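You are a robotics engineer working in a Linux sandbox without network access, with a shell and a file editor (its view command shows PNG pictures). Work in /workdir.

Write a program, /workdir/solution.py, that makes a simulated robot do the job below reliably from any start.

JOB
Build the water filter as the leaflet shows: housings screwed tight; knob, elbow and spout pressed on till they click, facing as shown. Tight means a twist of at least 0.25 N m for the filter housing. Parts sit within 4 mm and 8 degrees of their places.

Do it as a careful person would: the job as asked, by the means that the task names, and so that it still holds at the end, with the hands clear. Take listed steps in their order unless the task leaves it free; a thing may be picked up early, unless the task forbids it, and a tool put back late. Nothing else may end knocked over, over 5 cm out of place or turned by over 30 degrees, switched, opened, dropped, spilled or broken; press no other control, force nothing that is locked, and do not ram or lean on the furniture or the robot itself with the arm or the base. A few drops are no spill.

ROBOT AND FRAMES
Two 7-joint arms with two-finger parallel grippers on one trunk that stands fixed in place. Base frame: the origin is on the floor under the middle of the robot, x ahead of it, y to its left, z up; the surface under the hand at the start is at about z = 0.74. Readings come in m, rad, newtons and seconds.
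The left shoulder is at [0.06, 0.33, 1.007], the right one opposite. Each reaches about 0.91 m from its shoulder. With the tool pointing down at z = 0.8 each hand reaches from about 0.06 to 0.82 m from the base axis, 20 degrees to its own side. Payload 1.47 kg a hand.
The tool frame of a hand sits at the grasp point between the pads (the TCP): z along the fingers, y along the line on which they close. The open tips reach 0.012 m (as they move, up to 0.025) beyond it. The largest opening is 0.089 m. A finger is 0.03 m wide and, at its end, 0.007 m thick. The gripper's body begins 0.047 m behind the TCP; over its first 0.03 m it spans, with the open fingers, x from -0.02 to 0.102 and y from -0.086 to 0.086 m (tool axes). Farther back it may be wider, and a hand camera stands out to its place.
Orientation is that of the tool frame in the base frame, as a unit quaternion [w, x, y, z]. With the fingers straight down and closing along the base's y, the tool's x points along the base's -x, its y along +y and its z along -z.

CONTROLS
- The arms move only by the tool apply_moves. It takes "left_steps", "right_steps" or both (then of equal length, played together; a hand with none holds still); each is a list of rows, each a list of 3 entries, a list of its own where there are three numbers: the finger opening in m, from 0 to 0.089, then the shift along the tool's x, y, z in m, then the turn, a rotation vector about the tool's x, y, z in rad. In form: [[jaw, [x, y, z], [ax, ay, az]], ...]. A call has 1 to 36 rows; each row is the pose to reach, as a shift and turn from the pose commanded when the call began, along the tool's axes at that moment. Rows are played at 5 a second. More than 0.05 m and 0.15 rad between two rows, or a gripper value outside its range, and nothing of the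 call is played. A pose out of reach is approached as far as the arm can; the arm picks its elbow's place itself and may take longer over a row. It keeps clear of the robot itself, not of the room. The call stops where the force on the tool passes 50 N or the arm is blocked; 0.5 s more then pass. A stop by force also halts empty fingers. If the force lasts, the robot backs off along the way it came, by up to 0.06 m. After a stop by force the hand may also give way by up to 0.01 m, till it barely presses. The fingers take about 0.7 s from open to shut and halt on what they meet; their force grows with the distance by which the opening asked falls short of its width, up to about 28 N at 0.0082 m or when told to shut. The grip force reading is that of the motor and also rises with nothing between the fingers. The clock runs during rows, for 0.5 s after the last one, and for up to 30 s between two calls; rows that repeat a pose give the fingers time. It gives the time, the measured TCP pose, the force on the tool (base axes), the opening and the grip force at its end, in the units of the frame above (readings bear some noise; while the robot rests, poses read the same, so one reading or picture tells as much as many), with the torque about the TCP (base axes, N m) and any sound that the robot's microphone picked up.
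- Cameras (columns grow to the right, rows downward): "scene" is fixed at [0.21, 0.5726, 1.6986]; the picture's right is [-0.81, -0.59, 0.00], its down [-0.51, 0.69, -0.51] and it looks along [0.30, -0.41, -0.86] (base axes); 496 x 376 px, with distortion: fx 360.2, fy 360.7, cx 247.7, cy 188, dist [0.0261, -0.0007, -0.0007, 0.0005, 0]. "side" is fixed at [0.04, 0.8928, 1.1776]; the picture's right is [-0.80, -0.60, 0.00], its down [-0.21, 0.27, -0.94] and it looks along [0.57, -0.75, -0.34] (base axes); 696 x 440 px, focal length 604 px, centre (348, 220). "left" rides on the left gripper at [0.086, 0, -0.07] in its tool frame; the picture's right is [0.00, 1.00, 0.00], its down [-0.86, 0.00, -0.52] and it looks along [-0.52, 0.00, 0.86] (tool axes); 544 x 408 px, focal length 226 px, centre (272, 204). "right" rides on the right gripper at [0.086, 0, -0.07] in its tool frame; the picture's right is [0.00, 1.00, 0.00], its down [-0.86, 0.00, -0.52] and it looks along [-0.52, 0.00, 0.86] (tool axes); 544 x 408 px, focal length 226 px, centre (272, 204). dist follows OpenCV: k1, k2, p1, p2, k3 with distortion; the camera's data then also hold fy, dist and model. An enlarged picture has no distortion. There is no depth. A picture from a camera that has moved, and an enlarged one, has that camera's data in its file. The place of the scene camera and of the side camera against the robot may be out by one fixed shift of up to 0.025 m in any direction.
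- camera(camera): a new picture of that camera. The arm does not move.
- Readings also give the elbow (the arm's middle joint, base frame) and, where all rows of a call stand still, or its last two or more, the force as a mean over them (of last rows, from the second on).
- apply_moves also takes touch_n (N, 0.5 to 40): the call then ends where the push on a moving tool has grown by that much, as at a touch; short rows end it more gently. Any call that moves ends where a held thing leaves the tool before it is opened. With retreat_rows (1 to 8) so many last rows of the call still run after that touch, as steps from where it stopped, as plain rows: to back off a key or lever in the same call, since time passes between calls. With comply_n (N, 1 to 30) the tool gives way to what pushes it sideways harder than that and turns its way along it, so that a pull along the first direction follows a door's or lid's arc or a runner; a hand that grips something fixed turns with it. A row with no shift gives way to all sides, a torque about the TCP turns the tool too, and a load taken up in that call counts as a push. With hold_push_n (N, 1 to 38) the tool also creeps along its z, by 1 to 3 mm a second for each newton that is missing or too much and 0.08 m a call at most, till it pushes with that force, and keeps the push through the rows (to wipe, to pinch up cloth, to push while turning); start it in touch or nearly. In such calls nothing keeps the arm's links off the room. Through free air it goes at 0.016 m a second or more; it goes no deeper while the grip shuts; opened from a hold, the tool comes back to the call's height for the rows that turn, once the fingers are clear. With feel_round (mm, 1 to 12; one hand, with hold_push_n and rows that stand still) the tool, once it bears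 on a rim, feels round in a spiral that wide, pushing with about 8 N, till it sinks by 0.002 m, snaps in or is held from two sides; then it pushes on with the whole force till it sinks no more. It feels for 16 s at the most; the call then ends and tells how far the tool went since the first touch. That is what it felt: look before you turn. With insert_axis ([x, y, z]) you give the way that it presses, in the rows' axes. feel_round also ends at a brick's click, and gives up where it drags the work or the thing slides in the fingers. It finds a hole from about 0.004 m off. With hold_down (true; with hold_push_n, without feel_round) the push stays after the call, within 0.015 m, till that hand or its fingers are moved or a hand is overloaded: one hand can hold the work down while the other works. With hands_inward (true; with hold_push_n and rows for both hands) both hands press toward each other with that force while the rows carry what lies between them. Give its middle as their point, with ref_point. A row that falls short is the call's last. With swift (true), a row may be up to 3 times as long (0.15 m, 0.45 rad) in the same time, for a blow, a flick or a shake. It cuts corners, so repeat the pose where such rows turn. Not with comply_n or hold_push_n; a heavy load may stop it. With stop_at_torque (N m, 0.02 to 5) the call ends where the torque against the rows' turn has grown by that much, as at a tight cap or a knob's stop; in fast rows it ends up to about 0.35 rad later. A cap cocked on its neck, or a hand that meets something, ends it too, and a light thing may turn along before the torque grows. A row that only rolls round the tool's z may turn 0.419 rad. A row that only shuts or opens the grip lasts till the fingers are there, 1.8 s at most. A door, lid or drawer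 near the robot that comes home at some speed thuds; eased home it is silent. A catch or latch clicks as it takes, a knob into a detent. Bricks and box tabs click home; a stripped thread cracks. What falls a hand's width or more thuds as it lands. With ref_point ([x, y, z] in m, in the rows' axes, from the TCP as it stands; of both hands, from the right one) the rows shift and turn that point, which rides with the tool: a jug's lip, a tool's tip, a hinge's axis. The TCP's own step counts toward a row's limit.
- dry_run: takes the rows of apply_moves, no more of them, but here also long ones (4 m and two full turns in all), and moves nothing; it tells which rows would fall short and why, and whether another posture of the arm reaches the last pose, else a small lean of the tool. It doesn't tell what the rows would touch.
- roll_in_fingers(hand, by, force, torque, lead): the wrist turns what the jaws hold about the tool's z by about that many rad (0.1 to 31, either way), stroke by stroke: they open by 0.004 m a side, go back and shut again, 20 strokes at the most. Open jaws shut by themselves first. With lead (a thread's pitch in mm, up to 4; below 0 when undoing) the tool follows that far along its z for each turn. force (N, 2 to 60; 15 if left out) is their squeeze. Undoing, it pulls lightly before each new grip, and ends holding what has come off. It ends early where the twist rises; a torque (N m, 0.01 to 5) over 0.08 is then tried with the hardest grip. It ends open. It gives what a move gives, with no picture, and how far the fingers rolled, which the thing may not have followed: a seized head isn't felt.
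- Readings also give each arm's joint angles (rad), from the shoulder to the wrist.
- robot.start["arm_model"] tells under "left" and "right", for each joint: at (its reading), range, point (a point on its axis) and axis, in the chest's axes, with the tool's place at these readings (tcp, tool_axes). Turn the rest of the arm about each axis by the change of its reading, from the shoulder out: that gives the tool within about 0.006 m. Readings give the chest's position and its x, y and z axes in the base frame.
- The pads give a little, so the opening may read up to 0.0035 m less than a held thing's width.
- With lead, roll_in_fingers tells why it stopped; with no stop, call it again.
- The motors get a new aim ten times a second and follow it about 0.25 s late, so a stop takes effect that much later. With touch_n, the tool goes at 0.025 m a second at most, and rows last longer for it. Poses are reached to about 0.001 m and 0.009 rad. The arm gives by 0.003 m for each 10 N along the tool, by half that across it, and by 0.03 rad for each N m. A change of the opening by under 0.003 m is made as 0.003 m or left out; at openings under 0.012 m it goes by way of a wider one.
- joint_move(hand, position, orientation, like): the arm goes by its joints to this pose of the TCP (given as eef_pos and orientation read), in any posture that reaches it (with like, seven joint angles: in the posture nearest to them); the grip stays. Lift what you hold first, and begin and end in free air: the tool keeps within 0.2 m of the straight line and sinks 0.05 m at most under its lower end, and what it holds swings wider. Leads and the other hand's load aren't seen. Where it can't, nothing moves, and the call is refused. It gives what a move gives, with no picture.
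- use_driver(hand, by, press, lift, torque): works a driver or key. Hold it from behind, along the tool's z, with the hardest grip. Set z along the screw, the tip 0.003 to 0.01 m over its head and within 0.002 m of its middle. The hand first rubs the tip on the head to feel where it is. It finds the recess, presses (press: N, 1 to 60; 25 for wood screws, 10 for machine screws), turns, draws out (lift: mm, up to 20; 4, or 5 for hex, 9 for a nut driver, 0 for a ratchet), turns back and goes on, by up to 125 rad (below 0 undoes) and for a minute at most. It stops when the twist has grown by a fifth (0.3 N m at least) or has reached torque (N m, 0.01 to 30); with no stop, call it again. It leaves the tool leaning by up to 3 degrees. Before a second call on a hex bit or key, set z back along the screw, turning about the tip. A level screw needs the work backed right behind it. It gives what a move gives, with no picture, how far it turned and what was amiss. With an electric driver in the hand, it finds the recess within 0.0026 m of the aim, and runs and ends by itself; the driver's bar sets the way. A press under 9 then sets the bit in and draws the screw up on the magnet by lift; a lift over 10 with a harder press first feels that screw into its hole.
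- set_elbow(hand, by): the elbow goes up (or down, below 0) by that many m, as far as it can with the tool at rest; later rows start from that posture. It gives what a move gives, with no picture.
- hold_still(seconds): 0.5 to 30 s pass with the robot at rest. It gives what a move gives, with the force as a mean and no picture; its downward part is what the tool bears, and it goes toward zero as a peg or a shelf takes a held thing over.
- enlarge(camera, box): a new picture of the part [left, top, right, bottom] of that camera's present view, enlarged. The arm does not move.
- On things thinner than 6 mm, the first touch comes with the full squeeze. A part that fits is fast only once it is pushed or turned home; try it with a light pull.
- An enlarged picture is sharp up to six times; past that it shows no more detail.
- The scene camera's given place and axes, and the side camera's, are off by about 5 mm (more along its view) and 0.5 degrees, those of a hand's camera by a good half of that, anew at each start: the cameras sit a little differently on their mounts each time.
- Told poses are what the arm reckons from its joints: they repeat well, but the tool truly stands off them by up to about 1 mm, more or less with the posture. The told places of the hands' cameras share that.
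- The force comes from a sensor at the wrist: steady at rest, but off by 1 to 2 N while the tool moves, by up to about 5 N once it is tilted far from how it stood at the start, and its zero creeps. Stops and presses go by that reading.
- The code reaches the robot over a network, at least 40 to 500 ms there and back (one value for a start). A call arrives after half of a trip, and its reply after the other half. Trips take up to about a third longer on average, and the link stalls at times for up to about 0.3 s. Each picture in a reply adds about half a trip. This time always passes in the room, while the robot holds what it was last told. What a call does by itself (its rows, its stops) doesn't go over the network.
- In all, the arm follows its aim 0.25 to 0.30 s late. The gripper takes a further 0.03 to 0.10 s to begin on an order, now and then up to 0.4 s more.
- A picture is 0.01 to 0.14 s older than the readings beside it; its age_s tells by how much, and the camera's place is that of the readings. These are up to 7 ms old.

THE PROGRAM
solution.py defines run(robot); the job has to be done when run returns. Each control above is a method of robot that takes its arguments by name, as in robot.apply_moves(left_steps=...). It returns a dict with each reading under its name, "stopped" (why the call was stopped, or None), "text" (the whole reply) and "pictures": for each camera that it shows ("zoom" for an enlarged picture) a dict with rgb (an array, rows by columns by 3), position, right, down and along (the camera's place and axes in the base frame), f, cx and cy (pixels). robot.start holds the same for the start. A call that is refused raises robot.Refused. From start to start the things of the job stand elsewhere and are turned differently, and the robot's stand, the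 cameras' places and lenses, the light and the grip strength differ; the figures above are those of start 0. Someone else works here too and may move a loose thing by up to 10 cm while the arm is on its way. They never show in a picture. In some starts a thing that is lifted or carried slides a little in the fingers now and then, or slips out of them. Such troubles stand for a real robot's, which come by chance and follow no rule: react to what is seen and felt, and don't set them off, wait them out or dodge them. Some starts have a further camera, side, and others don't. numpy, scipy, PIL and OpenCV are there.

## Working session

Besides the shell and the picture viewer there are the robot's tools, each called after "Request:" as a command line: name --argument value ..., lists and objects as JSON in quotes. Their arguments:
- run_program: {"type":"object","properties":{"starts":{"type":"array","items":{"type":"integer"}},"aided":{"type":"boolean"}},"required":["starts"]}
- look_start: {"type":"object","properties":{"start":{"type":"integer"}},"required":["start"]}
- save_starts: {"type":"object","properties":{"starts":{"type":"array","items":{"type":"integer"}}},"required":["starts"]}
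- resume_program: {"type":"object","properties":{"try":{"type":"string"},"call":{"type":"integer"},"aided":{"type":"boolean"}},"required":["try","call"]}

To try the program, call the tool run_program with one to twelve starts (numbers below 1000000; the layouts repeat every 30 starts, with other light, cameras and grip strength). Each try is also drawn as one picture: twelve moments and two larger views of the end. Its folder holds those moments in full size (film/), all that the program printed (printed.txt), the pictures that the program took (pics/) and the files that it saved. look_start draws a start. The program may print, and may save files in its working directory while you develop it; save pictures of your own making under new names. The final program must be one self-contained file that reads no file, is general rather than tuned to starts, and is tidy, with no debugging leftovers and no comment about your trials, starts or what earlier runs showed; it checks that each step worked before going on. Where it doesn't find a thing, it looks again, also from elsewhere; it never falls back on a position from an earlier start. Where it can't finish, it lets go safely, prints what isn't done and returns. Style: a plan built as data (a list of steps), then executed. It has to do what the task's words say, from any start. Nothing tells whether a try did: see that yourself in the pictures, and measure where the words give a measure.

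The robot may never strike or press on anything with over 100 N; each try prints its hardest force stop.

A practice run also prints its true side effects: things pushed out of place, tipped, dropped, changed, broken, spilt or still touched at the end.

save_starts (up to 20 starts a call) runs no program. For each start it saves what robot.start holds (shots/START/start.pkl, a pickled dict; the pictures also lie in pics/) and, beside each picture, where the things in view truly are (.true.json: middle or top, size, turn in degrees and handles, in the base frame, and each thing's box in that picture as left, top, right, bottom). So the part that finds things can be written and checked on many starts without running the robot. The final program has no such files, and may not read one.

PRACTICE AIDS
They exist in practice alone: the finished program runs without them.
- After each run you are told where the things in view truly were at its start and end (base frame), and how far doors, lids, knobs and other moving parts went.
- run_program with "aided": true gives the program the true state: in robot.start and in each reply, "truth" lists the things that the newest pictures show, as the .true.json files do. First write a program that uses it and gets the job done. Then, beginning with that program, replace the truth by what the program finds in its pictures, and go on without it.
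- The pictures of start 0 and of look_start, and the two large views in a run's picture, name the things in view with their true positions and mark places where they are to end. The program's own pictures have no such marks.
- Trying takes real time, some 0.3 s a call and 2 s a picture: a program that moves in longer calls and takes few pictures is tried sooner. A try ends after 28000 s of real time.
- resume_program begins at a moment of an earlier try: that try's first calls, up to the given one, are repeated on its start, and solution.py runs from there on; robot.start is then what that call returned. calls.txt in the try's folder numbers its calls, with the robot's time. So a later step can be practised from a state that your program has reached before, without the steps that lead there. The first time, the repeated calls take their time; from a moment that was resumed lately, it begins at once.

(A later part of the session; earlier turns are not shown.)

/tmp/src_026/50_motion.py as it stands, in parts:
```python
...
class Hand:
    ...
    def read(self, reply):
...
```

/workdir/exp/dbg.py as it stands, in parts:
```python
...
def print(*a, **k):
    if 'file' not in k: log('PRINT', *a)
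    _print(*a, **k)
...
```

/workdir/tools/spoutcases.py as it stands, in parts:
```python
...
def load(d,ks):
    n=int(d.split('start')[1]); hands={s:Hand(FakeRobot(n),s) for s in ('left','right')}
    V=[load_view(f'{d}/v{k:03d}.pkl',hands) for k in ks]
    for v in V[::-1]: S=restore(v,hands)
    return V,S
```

```bash
cd /workdir; grep -v '^  \.' runs/028_start208/log.txt | grep -n 'inlet\|elbow' | cut -c1-260 | head -30; python3 - <<'E'
import json,glob
for f in glob.glob('/workdir/shots/28/pics/*scene*.true.json')+glob.glob('/workdir/shots/28/*scene*.true.json'):
    d=json.load(open(f))
    for t in (d if isinstance(d,list) else d.get('things',d)):
        if 'elbow' in str(t.get('name')): print(t)
E
```

```text
39:[50 87s] claim drip grat 0.82 [0.416 0.116 0.747] z1.0 | drip grat 0.81 [0.514 0.428 0.747] z1.0 | end plug 0.81 [0.684 0.403 0.749] z1.0 | blue cart 0.74 [0.624 0.497 0.777] z1.0 | white car 0.74 [0.358 0.303 0.777] z1.0 | tap knob 0.67 [ 0.532 -0.123  0.7
40:[50 87s] SCENE [('base', [0.566, 0.15, 0.764]), ('sealing ', [0.709, 0.248, 0.762]), ('sealing ', [0.715, 0.163, 0.762]), ('sealing ', [0.721, 0.078, 0.762]), ('leaflet', [0.885, 0.138, 0.87]), ('spout', [0.634, -0.161, 0.832]), ('ring rac', [0.715, 0.163, 
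529:[464 1166s] TAKE [ 0.676 -0.234  0.748] inlet elbow r c5.7 g4.9 w42 p90 [yaw-126 lean5>yaw-90 lean5] to [ 0.436 -0.01   0.749]
532:[467 1201s] locate v76 inlet elbow  sup 0.52 col 0.66 moved [ 0.3 -0.4  0. ] [ 0.  -0.   1.8] 
533:[467 1201s] SIGHT inlet elbow 0.4255230210811678 [ 0.6876 -0.2551  0.7495] yaw 54.9
541:[474 1217s] PRINT elbow pressed into the i: the inlet elbow slipped out of the fingers
545:[480 1222s] doubtful v79 [('inlet elbow', [0.578, -0.198, 0.862])]
546:[480 1222s] claim inlet elb 0.39 [ 0.461 -0.134  0.76 ] z0.0 | inlet elb 0.35 [ 0.463 -0.136  0.764] z0.1 | inlet elb 0.34 [ 0.461 -0.132  0.76 ] z0.0 | inlet elb 0.32 [ 0.462 -0.132  0.759] z0.0 | inlet elb 0.27 [ 0.466 -0.125  0.751] z0.1 | inlet elb 0.2
552:[490 1249s] doubtful v84 [('inlet elbow', [0.578, -0.198, 0.862])]
553:[490 1249s] claim inlet elb 0.41 [ 0.461 -0.134  0.76 ] z0.0 | inlet elb 0.36 [ 0.462 -0.132  0.76 ] z0.0 | inlet elb 0.35 [ 0.462 -0.136  0.763] z0.0 | inlet elb 0.34 [ 0.462 -0.132  0.759] z0.0 | inlet elb 0.32 [ 0.46  -0.138  0.76 ] z0.0 | inlet elb 0.3
558:[494 1282s] TAKE [ 0.461 -0.134  0.76 ] inlet elbow r c1.0 g1.0 w19 p90 [yaw154 lean0>yaw-50 lean0] to [ 0.429 -0.106  0.75 ]
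562:[498 1320s] locate v86 inlet elbow  sup 0.30 col 0.77 moved [-1.8 -1.6  0. ] [0.  0.  8.5] 
563:[498 1320s] SIGHT inlet elbow 0.2681884481183335 [ 0.4418 -0.1249  0.7495] yaw 64.3
564:[498 1320s] PRINT elbow pressed into the i: the inlet elbow is not where it was
571:[506 1334s] claim inlet elb 0.35 [ 0.462 -0.135  0.76 ] z0.0 | inlet elb 0.35 [ 0.462 -0.135  0.76 ] z0.0 | inlet elb 0.35 [ 0.462 -0.135  0.76 ] z0.0 | inlet elb 0.32 [ 0.462 -0.136  0.76 ] z0.1 | inlet elb 0.32 [ 0.463 -0.134  0.762] z0.0 | inlet elb 0.3
578:[516 1360s] claim inlet elb 0.36 [ 0.462 -0.135  0.76 ] z0.0 | inlet elb 0.36 [ 0.462 -0.135  0.76 ] z0.0 | inlet elb 0.34 [ 0.462 -0.135  0.76 ] z0.0 | inlet elb 0.34 [ 0.457 -0.145  0.751] z-0.1 | inlet elb 0.33 [ 0.457 -0.145  0.752] z-0.0 | inlet elb 0
586:[527 1404s] claim inlet elb 0.35 [ 0.462 -0.135  0.76 ] z0.0 | inlet elb 0.35 [ 0.462 -0.135  0.76 ] z0.0 | inlet elb 0.33 [ 0.457 -0.145  0.751] z-0.1 | inlet elb 0.33 [ 0.462 -0.135  0.76 ] z0.0 | inlet elb 0.30 [ 0.462 -0.135  0.76 ] z0.1 | inlet elb 0.
593:[536 1447s] claim inlet elb 0.36 [ 0.462 -0.135  0.76 ] z0.0 | inlet elb 0.35 [ 0.462 -0.135  0.76 ] z0.0 | inlet elb 0.35 [ 0.462 -0.135  0.76 ] z0.0 | inlet elb 0.33 [ 0.457 -0.145  0.751] z-0.1 | inlet elb 0.31 [ 0.462 -0.135  0.76 ] z0.0 | inlet elb 0.
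600:[545 1492s] claim inlet elb 0.34 [ 0.462 -0.135  0.76 ] z0.0 | inlet elb 0.33 [ 0.462 -0.135  0.76 ] z0.0 | inlet elb 0.33 [ 0.462 -0.135  0.76 ] z0.0 | inlet elb 0.30 [ 0.462 -0.135  0.762] z0.0 | inlet elb 0.29 [ 0.462 -0.135  0.762] z0.0 | inlet elb 0.2
604:[548 1526s] TAKE [ 0.462 -0.135  0.76 ] inlet elbow r c1.0 g1.0 w19 p90 [yaw152 lean0>yaw-50 lean0] to [ 0.429 -0.106  0.75 ]
609:[553 1567s] locate v109 inlet elbow  sup 0.31 col 0.77 moved [-2.9 -0.   0. ] [-0.   0.   6.1] 
610:[553 1567s] SIGHT inlet elbow 0.27491025679342057 [ 0.4437 -0.1254  0.7495] yaw 62.7
611:[553 1567s] PRINT elbow pressed into the i: the inlet elbow is not where it was
618:[561 1581s] claim inlet elb 0.31 [ 0.463 -0.135  0.76 ] z0.0 | inlet elb 0.31 [ 0.463 -0.135  0.76 ] z0.0 | inlet elb 0.28 [ 0.462 -0.136  0.76 ] z0.0 | inlet elb 0.25 [ 0.462 -0.135  0.761] z0.0 | inlet elb 0.25 [ 0.462 -0.135  0.761] z0.0 LEFT ['inlet el
625:[571 1608s] claim inlet elb 0.30 [ 0.462 -0.135  0.76 ] z0.0 | inlet elb 0.29 [ 0.461 -0.135  0.76 ] z0.0 | inlet elb 0.29 [ 0.461 -0.135  0.76 ] z0.0 | inlet elb 0.26 [ 0.462 -0.135  0.76 ] z0.1 | inlet elb 0.26 [ 0.463 -0.133  0.761] z0.1 LEFT ['inlet el
633:[582 1651s] claim inlet elb 0.28 [ 0.461 -0.135  0.76 ] z0.0 | inlet elb 0.28 [ 0.461 -0.135  0.76 ] z0.0 | inlet elb 0.28 [ 0.461 -0.135  0.76 ] z0.0 | inlet elb 0.25 [ 0.462 -0.134  0.762] z0.1 | inlet elb 0.25 [ 0.462 -0.134  0.762] z0.1 | inlet elb 0.2
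640:[591 1694s] claim inlet elb 0.30 [ 0.462 -0.135  0.76 ] z0.0 | inlet elb 0.30 [ 0.461 -0.135  0.76 ] z0.0 | inlet elb 0.30 [ 0.461 -0.135  0.76 ] z0.0 | inlet elb 0.26 [ 0.462 -0.134  0.761] z0.1 | inlet elb 0.26 [ 0.462 -0.134  0.761] z0.1 LEFT ['inlet el
647:[600 1738s] claim inlet elb 0.29 [ 0.463 -0.135  0.76 ] z0.0 | inlet elb 0.28 [ 0.462 -0.134  0.76 ] z0.0 | inlet elb 0.28 [ 0.462 -0.134  0.76 ] z0.0 | inlet elb 0.26 [ 0.462 -0.136  0.76 ] z0.1 | inlet elb 0.25 [ 0.462 -0.136  0.76 ] z0.1 LEFT ['inlet el
648:[600 1738s] PRINT elbow pressed into the i: the inlet elbow was not found
656:[609 1780s] claim  LEFT ['inlet elbow']
{'name': 'inlet elbow', 'centre': [0.67, -0.241, 0.759], 'size': [0.04, 0.019, 0.042], 'yaw': -126.0, 'tilt': 90, 'foot_top_z': [0.738, 0.781], 'box': [182, 120, 193, 127]}
```

```bash
cd /workdir; python3 - <<'E'
import json,glob
for n in range(30):
    out={}
    for f in glob.glob(f'/workdir/shots/{n}/pics/*.true.json'):
        d=json.load(open(f))
        for t in (d if isinstance(d,list) else d.get('things',d)):
            out.setdefault(t['name'],{})[tuple(t['centre'])]=t
    e=list(out.get('inlet elbow',{}).values())
    print(n,[(t['centre'],t['yaw'],t.get('tilt'),t['foot_top_z']) for t in e],'| knob',[(t.get('tilt'),t['foot_top_z']) for t in out.get('tap knob',{}).values()],'| housings',[t.get('tilt',0) for t in out.get('filter housing',{}).values()])
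E
ls runs | sed 's/_start/ /' | awk '{a[$2%30]=a[$2%30]" "$1":"$2} END{for(k in a) print k, a[k]}' | sort -n | cut -c1-160
```

```text
0 [([0.449, -0.351, 0.748], -37.0, 90, [0.735, 0.76])] | knob [(0, [0.74, 0.759])] | housings [0, 92, 92]
1 [([0.426, -0.076, 0.748], -66.0, 90, [0.735, 0.76])] | knob [(0, [0.74, 0.759])] | housings [92, 92, 92]
2 [([0.637, -0.278, 0.748], -79.0, 90, [0.735, 0.76])] | knob [(0, [0.74, 0.759])] | housings [92, 92, 92]
3 [([0.692, -0.421, 0.748], 47.0, 90, [0.735, 0.76])] | knob [(0, [0.74, 0.759])] | housings [92, 92, 92]
4 [([0.592, -0.285, 0.76], -168.0, 90, [0.747, 0.773])] | knob [(0, [0.74, 0.759])] | housings [92, 92, 92]
5 [([0.412, -0.325, 0.748], 47.0, 90, [0.735, 0.76])] | knob [(0, [0.74, 0.759])] | housings [92, 92, 92]
6 [([0.453, -0.269, 0.748], 85.0, 90, [0.735, 0.76])] | knob [(0, [0.74, 0.759])] | housings [92, 92, 92]
7 [([0.692, -0.201, 0.76], 72.0, 91, [0.747, 0.773])] | knob [(0, [0.74, 0.759])] | housings [92, 92, 92]
8 [([0.421, -0.127, 0.748], 60.0, 90, [0.735, 0.76])] | knob [(0, [0.74, 0.759])] | housings [92, 0, 92]
9 [([0.53, -0.19, 0.748], -86.0, 90, [0.735, 0.76])] | knob [(0, [0.74, 0.759])] | housings [92, 92, 92]
10 [([0.632, -0.273, 0.76], 59.0, 90, [0.747, 0.773])] | knob [(0, [0.74, 0.759])] | housings [92, 92, 92]
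11 [([0.538, -0.097, 0.748], -65.0, 90, [0.735, 0.76])] | knob [(0, [0.74, 0.759])] | housings [92, 92, 92]
12 [([0.702, -0.457, 0.748], 96.0, 90, [0.735, 0.76])] | knob [(0, [0.74, 0.759])] | housings [92, 92, 92]
13 [([0.578, -0.103, 0.748], -82.0, 90, [0.735, 0.76])] | knob [(0, [0.74, 0.759])] | housings [92, 92, 92]
14 [([0.438, -0.29, 0.748], -87.0, 90, [0.735, 0.76])] | knob [(0, [0.74, 0.759])] | housings [92, 92, 92]
15 [([0.638, -0.125, 0.748], 95.0, 90, [0.735, 0.76])] | knob [(0, [0.74, 0.759])] | housings [92, 92, 92]
16 [([0.551, -0.261, 0.748], -104.0, 90, [0.735, 0.76])] | knob [(0, [0.74, 0.759])] | housings [92, 92, 92]
17 [([0.728, -0.113, 0.748], -90.0, 90, [0.735, 0.76])] | knob [(0, [0.74, 0.759])] | housings [0, 92, 92]
18 [([0.423, -0.037, 0.748], 87.0, 90, [0.735, 0.76])] | knob [(0, [0.74, 0.759])] | housings [92, 92, 92]
19 [([0.705, -0.407, 0.748], 71.0, 90, [0.735, 0.76])] | knob [(0, [0.74, 0.759])] | housings [92, 92, 92]
20 [([0.441, -0.083, 0.748], -125.0, 90, [0.735, 0.76])] | knob [(0, [0.74, 0.759])] | housings [92, 92, 92]
21 [([0.72, -0.163, 0.748], -101.0, 90, [0.735, 0.76])] | knob [(0, [0.74, 0.759])] | housings [92, 92, 92]
22 [([0.633, -0.315, 0.76], 70.0, 90, [0.747, 0.773])] | knob [(0, [0.74, 0.759])] | housings [92, 92, 92]
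23 [([0.43, -0.259, 0.748], 102.0, 90, [0.735, 0.76])] | knob [(0, [0.74, 0.759])] | housings [92, 92, 92]
24 [([0.529, -0.552, 0.748], -148.0, 90, [0.735, 0.76])] | knob [(0, [0.74, 0.759])] | housings [92, 92, 92]
25 [([0.57, -0.128, 0.748], -75.0, 90, [0.735, 0.76])] | knob [(0, [0.74, 0.759])] | housings [92, 92, 92]
26 [([0.623, -0.139, 0.748], 0.0, 90, [0.735, 0.76])] | knob [(0, [0.74, 0.759])] | housings [92, 92, 92]
27 [([0.546, -0.207, 0.748], -106.0, 90, [0.735, 0.76])] | knob [(0, [0.74, 0.759])] | housings [92, 92, 92]
28 [([0.67, -0.241, 0.759], -126.0, 90, [0.738, 0.781])] | knob [(0, [0.74, 0.759])] | housings [92, 92, 92]
29 [([0.657, -0.315, 0.748], 11.0, 90, [0.735, 0.76])] | knob [(0, [0.74, 0.759])] | housings [92, 92, 92]
0  001:0 004:0 005:0 006:0 007:0 008:0 009:0 011:0 013:0 015:0 016:0 017:0 018:0 019:30 020:30 022:60 023:60 025:90 028:210
1  010:1 012:1 013:1 015:1 016:1 017:1 021:31 023:61 025:91
2  012:2 015:2 016:2 017:2 021:32 023:62 028:212
3  010:3 012:3 013:3 015:3 017:3 022:33 023:63
4  010:4 012:4 015:4 016:4 017:4 019:34 020:34 022:34 023:34
5  012:5 013:5 015:5 016:5 017:5 022:35 023:65 028:215
6  012:6 013:6 014:6 017:6 022:36 023:66
7  012:7 015:7 016:7 017:7 022:37 023:37 023:67
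8  012:8 015:8 017:8 022:38 023:68
9  010:9 012:9 017:9 022:39 023:69 028:219
10  012:10 019:10 020:10 021:40 024:70
11  012:11 019:11 020:11 021:41 024:71 025:71
12  012:12 013:12 014:12 019:12 020:12 021:42 024:72 028:222
13  019:13 020:13 021:43 022:43 022:73 023:43 024:103
14  019:14 020:14 021:44 024:74 025:74
15  019:15 020:15 021:45 024:75 025:75
16  019:16 020:16 021:46 022:46 022:76 024:106 025:106
17  019:17 020:17 021:47 024:77 025:77 028:227
18  019:18 020:18 021:48 024:78 025:78
19  019:19 020:19 021:49 024:79 028:229
20  026:20
21  026:21
22  026:22 028:202
23  026:23 028:203
24  026:24 028:204
25  026:25
26  026:26 028:206
27  026:27
28  026:28 028:208
29  026:29
```

```bash
cd /workdir; tools/build.sh exp/dbg.py; python3 -c "import ast;ast.parse(open('solution.py').read())"; cat src/00_head.py; cat src/50_motion.py
```

```text
"""Build the water filter as its leaflet shows.

Every part has a simple solid model. The hand cameras find the parts by colour and
fit the models to the edges in the pictures; grips and paths are chosen against the
same models. PLAN, at the end, lists the steps; each is checked before the next.
"""
import re
from collections import Counter, namedtuple
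from contextlib import suppress
from functools import lru_cache
from heapq import heapreplace
from itertools import product

import cv2
import numpy as np
from scipy.linalg import circulant
from scipy.ndimage import maximum_filter
from scipy.optimize import least_squares, linprog
from scipy.spatial import KDTree
from scipy.spatial.transform import Rotation

MM = 0.001
DEG = np.pi / 180
X, Y, Z = np.eye(3)
TABLE = 0.74


class Trouble(Exception):
    """A step did not go as planned; it may be tried again."""




# ---------------------------------------------------------------- moving

DOWNWARD = np.diag([-1.0, 1.0, -1.0, 1.0])
ROLL_LIMIT = 148 * DEG
ELBOW_UP = [-0.6, -0.5, 0.0, 2.3, 0.0, 1.35, -1.85]


def tool_pose(position, yaw):
    """Fingers straight down; at yaw 0 the camera is on the robot's side of them."""
    return pose(position) @ turn(Z, yaw) @ DOWNWARD


def drawn_back(T, height):
    """The tool at a height over T, come half from above and half along its fingers."""
    way = Z - T[:3, 2]
    return pose(way * height / way[2]) @ T


def dot(a, b):
    return (a * b).sum(-1, keepdims=True)


class Hand:
    """One arm with its gripper and camera.

    pose is where the tool is, and aim where it was last sent: rows count from the aim.
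    """

    def __init__(self, robot, side):
        self.robot, self.side = robot, side
        self.sign = 1 if side == "left" else -1
        self.model = robot.start["arm_model"][side]
        self.chest = pose(robot.start["chest position"], np.transpose(robot.start["chest axes"]))
        self.shoulder, self.home = carry(self.chest, self.model["point"][0]), self.tool_at(ELBOW_UP)
        self.offset, self.lens_error, self.wood = np.eye(4), np.eye(4), None
        self.held, self.hold, self.grip = None, None, None
        self.shunned, self.clicked, self.slipped = [], False, False
        self.read(robot.start)
        self.aim, self.jaw, self.free_force = self.pose, min(self.opening, WIDEST), self.force

    def read(self, reply):
        if self.side + "_eef_pos" in reply:
            axes = Rotation.from_quat(np.roll(reply[self.side + "_orientation"], -1)).as_matrix()
            self.pose = self.offset @ pose(reply[self.side + "_eef_pos"], axes)
            self.opening = reply[self.side + "_grip_width"]
            self.force = np.array(reply[self.side + "_wrist_force"])
            self.joints, self.elbow = reply[self.side + "_joint angles"], reply[self.side + "_elbow"]
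        if "held thing left the tool" in str(reply["stopped"]):
            self.slipped = True
        self.clicked = (self.clicked or "heard: snap" in reply["text"]) and "heard: pop" not in reply["text"]
        if self.held:
            self.held.pose = self.pose @ self.hold
        return reply

    def correct_by(self, offset):
        """Shift this arm's reckoning, so that both arms agree on where things are."""
        self.pose, self.aim, self.offset = offset @ self.pose, offset @ self.aim, offset @ self.offset

    def posture(self, T):
        """The wrist's middle as seen from the shoulder, its way outward, and the last joint's roll."""
        x, z = T[..., :3, 0], T[..., :3, 2]
        flange = T[..., :3, 3] - WRIST_BACK * z - self.shoulder
        outward = unit(flange - z * dot(flange, z))
        roll = np.arctan2(dot(np.cross(outward, x), z), dot(outward, x))[..., 0]
        return flange - WRIST_ASIDE * outward, outward, roll

    def with_roll(self, position, z, roll):
        outward = self.posture(frame(position, z, (0.3, 0.5, 0.8)))[1]
        return frame(position, z, outward) @ turn(Z, roll)

    def stretch(self, T):
        return np.linalg.norm(self.posture(T)[0], axis=-1) / (UPPER_ARM + FOREARM)

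    def strain(self, T):
        """How awkward poses are for the arm; infinite where they are out of reach."""
        wrist, _, roll = self.posture(T)
        stretch, near = self.stretch(T), np.hypot(wrist[..., 0], wrist[..., 1])
        across = np.linalg.norm(wrist + 2 * self.shoulder[1] * Y, axis=-1)
        cost = (3 * ramp(stretch, 0.9, 0.975) ** 2 + 8 * ramp(stretch, 0.42, 0.26) ** 2 + 2 * ramp(near, 0.22, 0.13)
                + 4 * ramp(across, 0.45, 0.27) ** 2 + ramp(abs(roll), 2.0, ROLL_LIMIT))
        for failed in self.shunned:
            alike = np.abs(T - failed)
            cost = cost + 6 * ((alike[..., :3].max((-1, -2)) < 0.4) & (alike[..., :2, 3].max(-1) < 0.04))
        beyond = (stretch > 0.975) | (near < 0.13) | (across < 0.27) | (wrist[..., 0] < 0.06) | (abs(roll) > ROLL_LIMIT)
        return np.where(beyond, np.inf, cost)

    def twisted(self, limit):
        """Whether the elbow or the wrist has drifted from its usual way by more than the limit (rad)."""
        return abs(self.joints[2]) > limit or abs(self.joints[4]) > 2 * limit or self.joints[5] < 0.2

    def between(self, A, B, step=0.048, swing=0.145):
        """Poses from A to B, B included, that never roll the wrist through its stop."""
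        first, last = self.posture(A)[2], self.posture(B)[2]
        if A is self.aim:
            first = wrapped(first + self.sign * self.joints[6]) - self.sign * self.joints[6]
        axis, lean = unit(np.cross(A[:3, 2], B[:3, 2])), angle_between(A[:3, 2], B[:3, 2])
        count = max(1, int(np.ceil(distance(A, B) / step)))
        while True:
            poses = [self.with_roll(A[:3, 3] + s * (B[:3, 3] - A[:3, 3]),
                                    carry(turn(axis, s * lean), A[:3, 2]), first + s * (last - first))
                     for s in np.arange(1, count + 1) / count]
            worst = max(np.linalg.norm(rotation_vector(P, Q)) for P, Q in zip([A] + poses, poses))
            if worst <= swing or count > 80:
                return poses
            count = max(count + 1, int(count * min(worst / swing, 2)))

    def steps(self, poses):
        back = inverse(self.aim)
        rows = [[self.jaw, (back @ T)[:3, 3].tolist(), rotation_vector(self.aim, T).tolist()] for T in poses]
        return {self.side + "_steps": rows}

    def first_miss(self, stops):
        """Try a way without moving; gives the number of the first stop that the arm would not get to, or None."""
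        legs = [self.between(A, B, 0.15, 0.7) for A, B in zip([self.aim] + stops, stops)]
        try:
            short = re.search(r"fall short: row (\d+)", self.robot.dry_run(**self.steps(sum(legs, [])[:36]))["text"])
        except self.robot.Refused:
            return None
        return short and int(np.searchsorted(np.cumsum([len(leg) for leg in legs]), int(short[1])))

    def play(self, poses, **options):
        """Go through the poses, in as many calls as they need; gives why it stopped, or None."""
        while poses:
            count = 1
            while count < min(len(poses), 36) and np.linalg.norm(rotation_vector(self.aim, poses[count])) < 2.9:
                count += 1
            reply = self.read(self.robot.apply_moves(**self.steps(poses[:count]), **options))
            astray = (reply["stopped"] or "out of reach" in reply["text"] or "hold_push_n" in options
                      or (distance(self.pose, poses[count - 1]) > 6 * MM and np.linalg.norm(self.force) < 6))
            self.aim = self.pose if astray else poses[count - 1]
            if reply["stopped"]:
                return reply["stopped"]
            poses = poses[count:]
            if astray and poses:
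                poses = self.between(self.aim, poses[0]) + poses[1:]
        return None

    def go(self, T, step=0.048, rest=0, **options):
        return self.play(self.between(self.aim, T, step) + [T] * rest, **options)

    def go_exactly(self, T, **options):
        """Go to a pose, let the arm settle and correct what is left over."""
        for _ in range(3):
            if self.go(T, 0.02, rest=3, **options):
                raise Trouble(f"the {self.side} hand met something")
            if distance(self.pose, T) < 0.6 * MM and np.linalg.norm(rotation_vector(self.pose, T)) < 0.008:
                return
            self.aim = self.pose
        if distance(self.pose, T) > 2.5 * MM:
            self.shunned.append(T)
            raise Trouble(f"the {self.side} hand cannot reach its place")

    def push(self):
        """The force on the tool, beyond what it bore in free air."""
        return self.force - self.free_force

    def give_way(self, down=0.0):
        """Yield a little to the sideways force, while going down (m)."""
        return self.go(pose(self.push() * (0.2 * MM, 0.2 * MM, 0) - down * Z) @ self.aim)

    def set_jaw(self, opening):
        self.jaw = float(np.clip(opening, 0, WIDEST))
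        self.play([self.aim])

    def lift_elbow(self):
        self.read(self.robot.set_elbow(hand=self.side, by=0.3))
        self.aim = self.pose

    def tool_at(self, joints):
        """Where these joint angles put the tool."""
        T = self.chest
        for angle, at, point, axis in zip(joints, self.model["at"], self.model["point"], self.model["axis"]):
            T = T @ pose(point) @ turn(unit(np.array(axis)), angle - at) @ pose(-np.array(point))
        return T @ frame(self.model["tcp"], self.model["tool_axes"][2], self.model["tool_axes"][0])

    def untwist(self):
        """Go home by the joints, with the elbow back over the arm; if that is refused, go by stages."""
        for stages in (1, 3, 7):
            with suppress(self.robot.Refused):
                for joints in np.linspace(self.joints, ELBOW_UP, stages + 1)[1:]:
                    T = self.tool_at(joints)
                    orientation = np.roll(Rotation.from_matrix(T[:3, :3]).as_quat(), 1)
                    self.read(self.robot.joint_move(hand=self.side, position=np.maximum(T[:3, 3], (-1, -1, 1)).tolist(),
                                                    orientation=orientation.tolist(), like=joints.tolist()))
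                break
        self.aim = self.pose

    def roll(self, angle, torque, lead):
        """Turn what stands between the fingers; gives how far they rolled and whether it went tight."""
        reply = self.read(self.robot.roll_in_fingers(hand=self.side, by=angle, force=25, torque=torque, lead=lead))
        self.aim, self.jaw = self.pose, min(self.opening, WIDEST)
        return abs(reply["fingers rolled"]), "torque asked for" in str(reply["stopped"])

    def picture(self, box):
        reply = self.read(self.robot.enlarge(camera=self.side, box=[int(round(b)) for b in box]))
        return View(self, reply["pictures"]["zoom"])

    def wide_view(self):
        return self.picture((78, 0, 466, 291))

    def view_of(self, points, margin):
        """An enlarged picture that holds the points and a margin (m) round them."""
        local = carry(inverse(self.pose @ CAMERA_MOUNT), np.atleast_2d(points))
        scale = 226.4 / np.maximum(local[:, 2:], 0.03)
        pixels = local[:, :2] * scale + (272, 204)
        low, high = (pixels - margin * scale).min(0), (pixels + margin * scale).max(0)
        half = np.array([4, 3]) * np.clip(np.ceil(max((high - low) / (8, 6))), 12, 68)
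        middle = np.rint(np.clip((low + high) / 2, half, (544, 408) - half))
        return self.picture(np.concatenate([middle - half, middle + half]))

    def viewpoint(self, point, height, turned, aside=(0, 0, 0)):
        """A pose that has the point in the picture, from as nearly overhead as the arm can."""
        outward = unit((point - self.shoulder) * (1, 1, 0))
        upright = tool_pose((0, 0, 0), heading(outward) + turned * self.sign)
        sight = carry(upright, (-np.sin(22 * DEG), 0, np.cos(22 * DEG)))
        for back in np.arange(0, 0.3, 0.02):
            way = back * outward - height * Z - aside
            T = (pose(point - way) @ turn(unit(np.cross(sight, way)), angle_between(sight, way))
                 @ upright @ pose(-CAMERA_MOUNT[:3, 3]))
            if self.stretch(T) < 0.95:
                break
        return T
```

```bash
cd /workdir; cat src/60_planning.py
```

```text
# ---------------------------------------------------------------- choosing grips and paths

NEAR = 0.016
DETOURS = (0, -0.07, 0.07, -0.14, 0.14, -0.21, 0.21)
YAWS = np.arange(0, 360, 15)
SPINS = np.array([turn(Z, yaw * DEG) for yaw in YAWS])
LEANS = np.array([turn(Y, lean * DEG) for lean in range(-60, 61, 20)])
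Grip = namedtuple("Grip", "hold pitch width opening loose yaws cost rough", defaults=[False])
Move = namedtuple("Move", "cost hand thing grip hold target")
Target = namedtuple("Target", "pose mate short depth upright_tool spins", defaults=(None, 0.0, 0.0, False, None))


@lru_cache(None)
def hand_points(millimetres):
    """Points over the hand at a jaw opening, and the room that each should be given."""
    fingers = [carry(s.pose, s.surface(4 * MM if k % 4 < 2 else 7 * MM))
               for k, s in enumerate(finger_solids(millimetres * MM))]
    points = np.vstack(fingers + [carry(s.pose, s.surface(11 * MM)) for s in HAND_BODY])
    return points, np.interp(points[:, 2], (-0.15, -0.05, 0), (12 * MM, 4 * MM, 0))


def ways_to(hand, goal):
    """The corners of ways to a goal, the lowest first; a load rather goes round tall things than over them."""
    yield [goal]
    across = unit(np.cross(Z, (goal - hand.aim)[:3, 3]))
    shapes = product((0, 0.03, 0.06, 0.08, 0.1, 0.15, 0.2, 0.26), (0, 0.07), DETOURS if hand.held else [0])
    for rise, back, aside in sorted(shapes, key=lambda shape: shape[0] + 0.2 * abs(shape[2])):
        top = max(hand.aim[2, 3], goal[2, 3]) + rise
        first, last = (pose(-back * unit((T[:3, 3] - hand.shoulder) * (1, 1, 0))) @ raised(T, top - T[2, 3])
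                       for T in (hand.aim, goal))
        straight = hand.between(first, last)
        bend = pose(aside * across) @ straight[(len(straight) - 1) // 2]
        if not aside:
            yield [first, last, goal]
        elif hand.strain(bend) < 5:
            yield [first, bend, last, goal]


class Room:
    """The scene as obstacles."""

    def __init__(self, scene, but=()):
        self.obstacles = [(thing, thing.cloud.min(0) - NEAR - 0.01, thing.cloud.max(0) + NEAR + 0.01,
                           [(inverse(T @ s.pose), s) for T, s in thing.placed_solids()])
                          for thing in scene.things if thing not in but]

    def gaps(self, points, margins):
        """The least distance from the points to the table (under None) and to each thing near them."""
        gaps, low, high = {None: (points[:, 2] - margins).min() - TABLE}, points.min(0), points.max(0)
        for thing, first, last, solids in self.obstacles:
            if (first < high).all() and (last > low).all():
                near = ((points > first) & (points < last)).all(1)
                if near.any():
                    gaps[thing] = min((s.depth(carry(back, points[near])) - margins[near]).min() for back, s in solids)
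        return gaps

    def hand_gaps(self, T, opening, load=None):
        points, margins = hand_points(round(opening / MM))
        if load is not None:
            points, margins = np.vstack([points, load]), np.concatenate([margins, np.zeros(len(load))])
        return self.gaps(carry(T, points), margins)

    def crowding(self, T, opening, meant=(), shut=None):
        """A cost for bringing the hand down to T; infinite if it would touch something.

        The first of the things meant is the one that the fingers shut on there, and lift straight up.
        """
        gaps, stages = {}, [(drawn_back(T, height), opening, ()) for height in (0, 0.012, 0.03, 0.055)]
        stages += [(raised(T, height), opening, meant[:1]) for height in (0.02, 0.045) if T[2, 2] > -0.99]
        for P, jaw, gripped in stages + [(T, shut, meant[:1])] * bool(shut):
            for thing, gap in self.hand_gaps(P, jaw).items():
                if thing not in gripped:
                    gaps[thing] = min(gap, gaps.get(thing, 1))
                    if gap < 0.5 * MM and (thing is None or thing.kind.sure):
                        return np.inf
        return sum(2 * ramp(gap, 3 * MM, 0) ** 2 if thing is None or thing in meant or thing.kind is RACK
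                   else 4 * ramp(gap, 6 * MM, 0) ** 2 + 12 * ramp(gap, 2.5 * MM, 0) if thing.kind in (BASE, STAND)
                   else 5 * ramp(gap, NEAR, 0) ** 3 for thing, gap in gaps.items())

    def path(self, hand, goal, opening):
        """Poses that take the hand and what it holds to the goal, as low as is clear."""
        load = carry(hand.hold, hand.held.kind.cloud) if hand.held else None
        ends = [self.hand_gaps(T, opening, load) for T in (hand.aim, goal)]
        best = (-np.inf, None)
        for route in ways_to(hand, goal):
            poses, here = [], hand.aim
            for corner in route:
                if distance(here, corner) > MM or corner is goal:
                    poses, here = poses + hand.between(here, corner, 0.04) + [corner], corner
            worst = 0.0 if hand.stretch(np.array(poses)).max() < max(0.99, hand.stretch(goal) + 0.005) else -0.004
            for A, B in zip([hand.aim] + poses, poses):
                for T in hand.between(A, B, 0.021, 0.1):
                    gaps = self.hand_gaps(T, opening, load)
                    worst = min([worst] + [gap - min(NEAR, *(end.get(thing, 1) - MM for end in ends))
                                           for thing, gap in gaps.items()])
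                if worst < best[0]:
                    break
            if worst > best[0]:
                best = (worst, poses)
            if worst >= 0:
                break
        return best[1]


def grips(width, span, wanted, pitches, tips, aside=0, yaws=YAWS, slack=14, loosen=9, spin=0, corner=None):
    """Ways to grip across a part's upright axis, in mm and degrees.

    The pads are to cover a wanted length of the span of heights. tips lists the heights at which
    the axis may pass the fingers' ends; a pitch of 90 grips the side, and one of 180 the foot.
    """
    result, axis = [], np.arange(span[0] + 0.5, span[1])[:, None] * Z * MM
    reach = tip_reach(width * MM)
    for pitch, tip in product(pitches, tips):
        slant = min(abs(pitch), 180 - abs(pitch))
        corners = (0,) if slant in (0, 90) else (0, 7, 13) if slant <= 30 else (0, -4, -8)
        for off, deep in product(corners if corner is None else [corner], (3, 6, 11) if slant == 90 else (0,)):
            height, side = (tip, np.sign(pitch)) if abs(pitch) <= 90 else (sum(span) - tip, -np.sign(pitch))
            hold = (turn(Z, spin * DEG) @ shift(0, aside * MM, height * MM) @ DOWNWARD @ turn(Y, pitch * DEG)
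                    @ shift(side * off * MM, 0, deep * MM - reach))
            x, _, z = carry(inverse(hold), axis).T
            covered = np.sum((np.abs(x) < PAD_HALF) & (z < reach) & (z > reach - 36 * MM))
            if covered >= 0.45 * wanted:
                cost = 6 * max(1 - covered / wanted, 0) + 0.04 * abs(off) + (3 / deep if deep else 0)
                result += [Grip(hold, pitch, width * MM, min((width + room) * MM, WIDEST), (width + loosen) * MM,
                                yaws, cost + extra) for room, extra in ((slack, 0), (7, 1.5))]
    return result


def end_grips(length, depths):
    """Ways to grip a lying part by its two ends, with the fingertips at these depths past its axis, in mm."""
    return [Grip(frame((0, 0, length / 2 * MM), X, way * Y) @ shift(off * MM, 0, deep * MM - tip_reach(length * MM)),
                 90, length * MM, (length + 12) * MM, (length + 9) * MM, YAWS, 3 + 3 / deep + 0.1 * abs(off))
            for way, off, deep in product((-1, 1), (-9, 0, 9), depths)]


SLIGHT, STEEP = (0, -10, 10, -20, 20, -30, 30), (-40, 40, -50, 50, -60, 60)
SIDEWAYS, FROM_FOOT = (-90, 90), (-120, 120, -130, 130, -140, 140, -150, 150)
GRIPS = {RING: [grip for side in (-1, 1) for width, pitches, tips, corner in (
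                    (10.5, [0], (-1.2, 0.7), 0), (7.8, (-10, 10), [-1], 5), (6.2, (-20, 20), [-1.2], 9.5))
                for grip in grips(width, (0, 4), 4, pitches, tips, side * (28 - width / 2),
                                  slack=19.5 - width, loosen=15 - width, corner=corner)],
         PLUG: grips(30, (8, 18), 8, SLIGHT + STEEP + FROM_FOOT, (9.5, 11, 12.5))
         + grips(30, (8, 18), 8, FROM_FOOT, (11,), corner=14),
         HOUSING: grips(52, (13, 98), 28, SLIGHT + STEEP + FROM_FOOT, (66, 52))
         + grips(52, (13, 98), 28, SIDEWAYS, (45, 65)),
         KNOB: grips(28, (0, 19), 13, SLIGHT + STEEP + FROM_FOOT, (3, 6, 9)) + grips(28, (0, 19), 13, SIDEWAYS, (9,))
         + end_grips(19, (7,)),
         CUP: grips(55, (0, 20), 11, SLIGHT, (7, 10, 13)),
         GRATE: grips(55, (5, 15), 8, SLIGHT, (6.5, 8, 10)),
         ELBOW: grips(19, (16, 40), 20, SLIGHT + STEEP, (19, 22), yaws=(90, 270))
         + grips(19, (16, 40), 20, SIDEWAYS, (28,), yaws=(90, 270))
         + [grip for side, spin, (pitches, tips) in product((-1, 1), (-9.6, 0, 9.6),
                                                            ((SLIGHT + STEEP, (22, 25)), (SIDEWAYS, (28,))))
            for grip in grips(39.5, (27, 37), 9, pitches, tips, side * 10.3, (90 - side * 90,), spin=spin)]
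         + [grip for spin in (-9.6, 0, 9.6)
            for grip in grips(19, (16, 25), 8, SIDEWAYS, (9,), yaws=(0, 180), spin=spin, slack=12)]
         + end_grips(42, (3, 6)),
         SPOUT: grips(9.4, (30, 97), 17, STEEP[2:], (45,), yaws=(90, 270), slack=16)
         + [grip._replace(cost=grip.cost + 3)
            for grip in grips(9.4, (30, 97), 17, SLIGHT[-2:] + STEEP, (45, 65), slack=16)],
         **dict.fromkeys(CARTRIDGES.values(), grips(35, (0, 74), 28, SLIGHT + STEEP + FROM_FOOT, (44, 30))
                         + grips(35, (0, 74), 28, SIDEWAYS, (37,)) + end_grips(74, (4, 9)))}


def best_move(hands, thing, target, scene):
    """The cheapest hand and grip with which to take a thing to a target, or None.

    The target's spins tell what it costs to leave the thing turned about its own axis, for each of the YAWS.
    Room for the hand is checked only where the choice hangs on it.
    """
    choice = [grip for grip in GRIPS[thing.kind] if grip.pitch == 0 or not target.upright_tool]
    holds = SPINS @ np.array([grip.hold for grip in choice])[:, None]
    tools = np.stack([thing.pose @ holds, target.pose @ holds], axis=1)
    rooms = (Room(scene), Room(scene, [thing]))
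    lean, slant = np.arccos(np.clip(-tools[..., 2, 2], -1, 1)), np.abs(tools[..., 2, 1])
    costs = np.where((lean > 72 * DEG) | (slant > 0.52), np.inf, (lean / (30 * DEG)) ** 2 + (slant / 0.25) ** 2)
    costs[:, 0] += [np.where(np.isin(YAWS, grip.yaws), grip.cost, np.inf) for grip in choice]
    strains, unchecked = np.stack([hand.strain(tools) for hand in hands], axis=1), np.full(costs.shape, 0.4)
    spins = np.where((YAWS == 0) | thing.kind.round, 0, np.inf) if target.spins is None else target.spins
    spun = circulant(spins).T

    def cheapest(g):
        ends = strains[g] + costs[g] + unchecked[g]
        totals = ends[:, 0, :, None] + ends[:, 1, None, :] + spun
        return totals.min(), *np.unravel_index(totals.argmin(), totals.shape), g

    queue = sorted(map(cheapest, range(len(choice))))
    while np.isfinite(queue[0][0]):
        total, h, a, b, g = queue[0]
        if not unchecked[g, 0, a] and not unchecked[g, 1, b]:
            return Move(total - spun[a, b] + 2 * distance(thing.pose, target.pose), hands[h], thing, choice[g],
                        holds[g, a], target._replace(pose=target.pose @ SPINS[b] @ SPINS[a].T))
        end, k, opening = (0, a, choice[g].opening) if unchecked[g, 0, a] else (1, b, choice[g].loose)
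        costs[g, end, k] += rooms[end].crowding(tools[g, end, k], opening, (thing, target.mate), choice[g].width)
        unchecked[g, end, k] = 0
        heapreplace(queue, cheapest(g))
    return None


def free_spots(scene, thing, count):
    """Clear places on the table, well apart, if possible where both hands reach."""
    spots = np.array(list(product(np.arange(0.31, 0.66, 0.015), np.arange(-0.45, 0.46, 0.015))))
    taken = np.vstack([other.cloud[:, :2] for other in scene.things if other is not thing])
    room = KDTree(taken).query(spots)[0] - thing.kind.reach
    merit = np.minimum(room, 0.05) - 0.12 * np.abs(spots[:, 1]) - 0.1 * np.abs(spots[:, 0] - 0.42)
    merit[room < 0.01] -= 1
    for _ in range(count):
        spot = spots[merit.argmax()]
        merit[np.linalg.norm(spots - spot, axis=1) < 0.09] -= 2
        yield shift(*spot, TABLE)


def find_route(hands, thing, target, scene):
    """The cheapest list of moves that brings a thing to the target, or [] if there is none.

    On the way the thing may be laid down anew, and stood up: on the table, or loosely in its seat.
    """
    def leg(start, goal):
        actual, thing.pose = thing.pose, start
        move = best_move(hands, thing, goal, scene)
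        thing.pose = actual
        return move

    def direct(start):
        return list(filter(None, [leg(start, target)]))

    def by_way_of(stops, onward, start):
        firsts = sorted(filter(None, (leg(start, stop) for stop in stops)), key=lambda move: move.cost)
        best = []
        for first in firsts:
            if route_cost([first]) + 4 < route_cost(best):
                rest = onward(first.target.pose)
                best = min(best, rest and [first] + rest, key=route_cost)
        return best

    @lru_cache(None)
    def standing():
        if thing.kind.round:
            return [Target(spot) for spot in spots]
        return [target._replace(spins=np.array([route_cost(direct(target.pose @ spin)) for spin in SPINS]))]

    def standing_up(start):
        best = direct(start)
        return best if route_cost(best) < 11 else min(best, by_way_of(standing(), direct, start), key=route_cost)

    spots = list(free_spots(scene, thing, 4))
    rests = [rest for k, rest in enumerate(thing.kind.rests) if k < 2 or rest[2, :3] @ thing.pose[2, :3] > 0.99]
    lying = [Target(spot @ turn(Z, yaw * DEG - heading(rest[:3, 2])) @ rest)
             for spot, rest, yaw in product(spots[:3], rests, (130, 180, 230)) if abs(rest[2, 2]) < 0.3]
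    best = standing_up(thing.pose)
    return best if route_cost(best) < 24 else min(best, by_way_of(lying, standing_up, thing.pose), key=route_cost)


def route_cost(moves):
    return sum(move.cost + 4 for move in moves) if moves else np.inf


def waists(thing):
    """The round sections of a thing: frames that have z along their axes, each with its width between the pads."""
    for T, solid in thing.placed_solids():
        if isinstance(solid, Hoop):
            cord = frame((solid.radius - 5.25 * MM, 0, solid.high / 2), Y, X)
            yield from ((T @ spin @ cord, 10.5 * MM) for spin in SPINS)
        else:
            heights = np.linspace(solid.low, solid.high, int((solid.high - solid.low) / 0.02) + 3)[1:-1]
            yield from ((T @ solid.pose @ shift(z=height), 2 * solid.radius) for height in heights)


def pinches(thing):
    """Rough grips across any section of a thing as it lies, from above or aslant."""
    for (W, width), spin in product(waists(thing), SPINS):
        across = (W @ spin)[:3, 1]
        if abs(across[2]) < 0.55:
            upright = inverse(thing.pose) @ frame(W[:3, 3], across * across[2] - Z, np.cross(Z, across))
            cost = (across[2] / 0.25) ** 2 + 30 * np.linalg.norm(W[:3, 3] - thing.middle)
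            for lean, off, deep in product(LEANS, (0, -7, 7, -13, 13), (3, 7, 14)):
                hold = upright @ lean @ shift(off * MM, 0, deep * MM - tip_reach(width))
                yield from (Grip(hold, None, width, min(width + room * MM, WIDEST), width + 9 * MM, None,
                                 cost + 12 / deep + 0.15 * abs(off) + 30 / room, True) for room in (9, 22))


def way_out(hands, thing, scene):
    """A move that pinches a thing wherever the fingers fit and lays it on the free table, or None.

    The tool leans there so that the thing comes as near as it can to a way of resting.
    """
    choice, room = list(pinches(thing)), Room(scene)
    holds = np.array([grip.hold for grip in choice])
    tools, leaned = thing.pose @ holds, DOWNWARD @ LEANS[:, None]
    ends = ((thing.kind.off_rest(leaned @ np.linalg.inv(holds)) / (25 * DEG)) ** 2 + 8 * (1 + leaned[..., 2, 2]))
    costs = np.stack([hand.strain(tools) for hand in hands]) + ends.min(0) + 8 * (1 + tools[:, 2, 2])
    costs += [grip.cost for grip in choice]
    best = (np.inf, None, None)
    for g in np.argsort(costs.min(0)):
        if costs[:, g].min() >= min(best[0], 45):
            break
        if room.hand_gaps(tools[g], choice[g].width + 3 * MM).get(thing, 0) > -MM:
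            total = costs[:, g].min() + room.crowding(tools[g], choice[g].opening, (thing,), choice[g].width)
            best = min(best, (total, hands[costs[:, g].argmin()], g), key=lambda one: one[0])
    total, hand, g = best
    if hand is None:
        return None
    grip, lean, room = choice[g], leaned[ends[:, g].argmin(), 0], Room(scene, [thing])
    load = carry(lean @ inverse(grip.hold), thing.kind.cloud)
    lowest = min(load[:, 2].min(), carry(lean, hand_points(round(grip.loose / MM))[0])[:, 2].min() - 2 * MM)
    T = min((spot @ spin @ shift(*-load[:, :2].mean(0), -lowest) @ lean
             for spot in free_spots(scene, thing, 4) for spin in SPINS),
            key=lambda T: hand.strain(T) + room.crowding(raised(T, 0.012), grip.loose) + 4 * distance(T, thing.pose))
    return Move(total, hand, thing, grip, grip.hold, Target(T @ inverse(grip.hold)))
```

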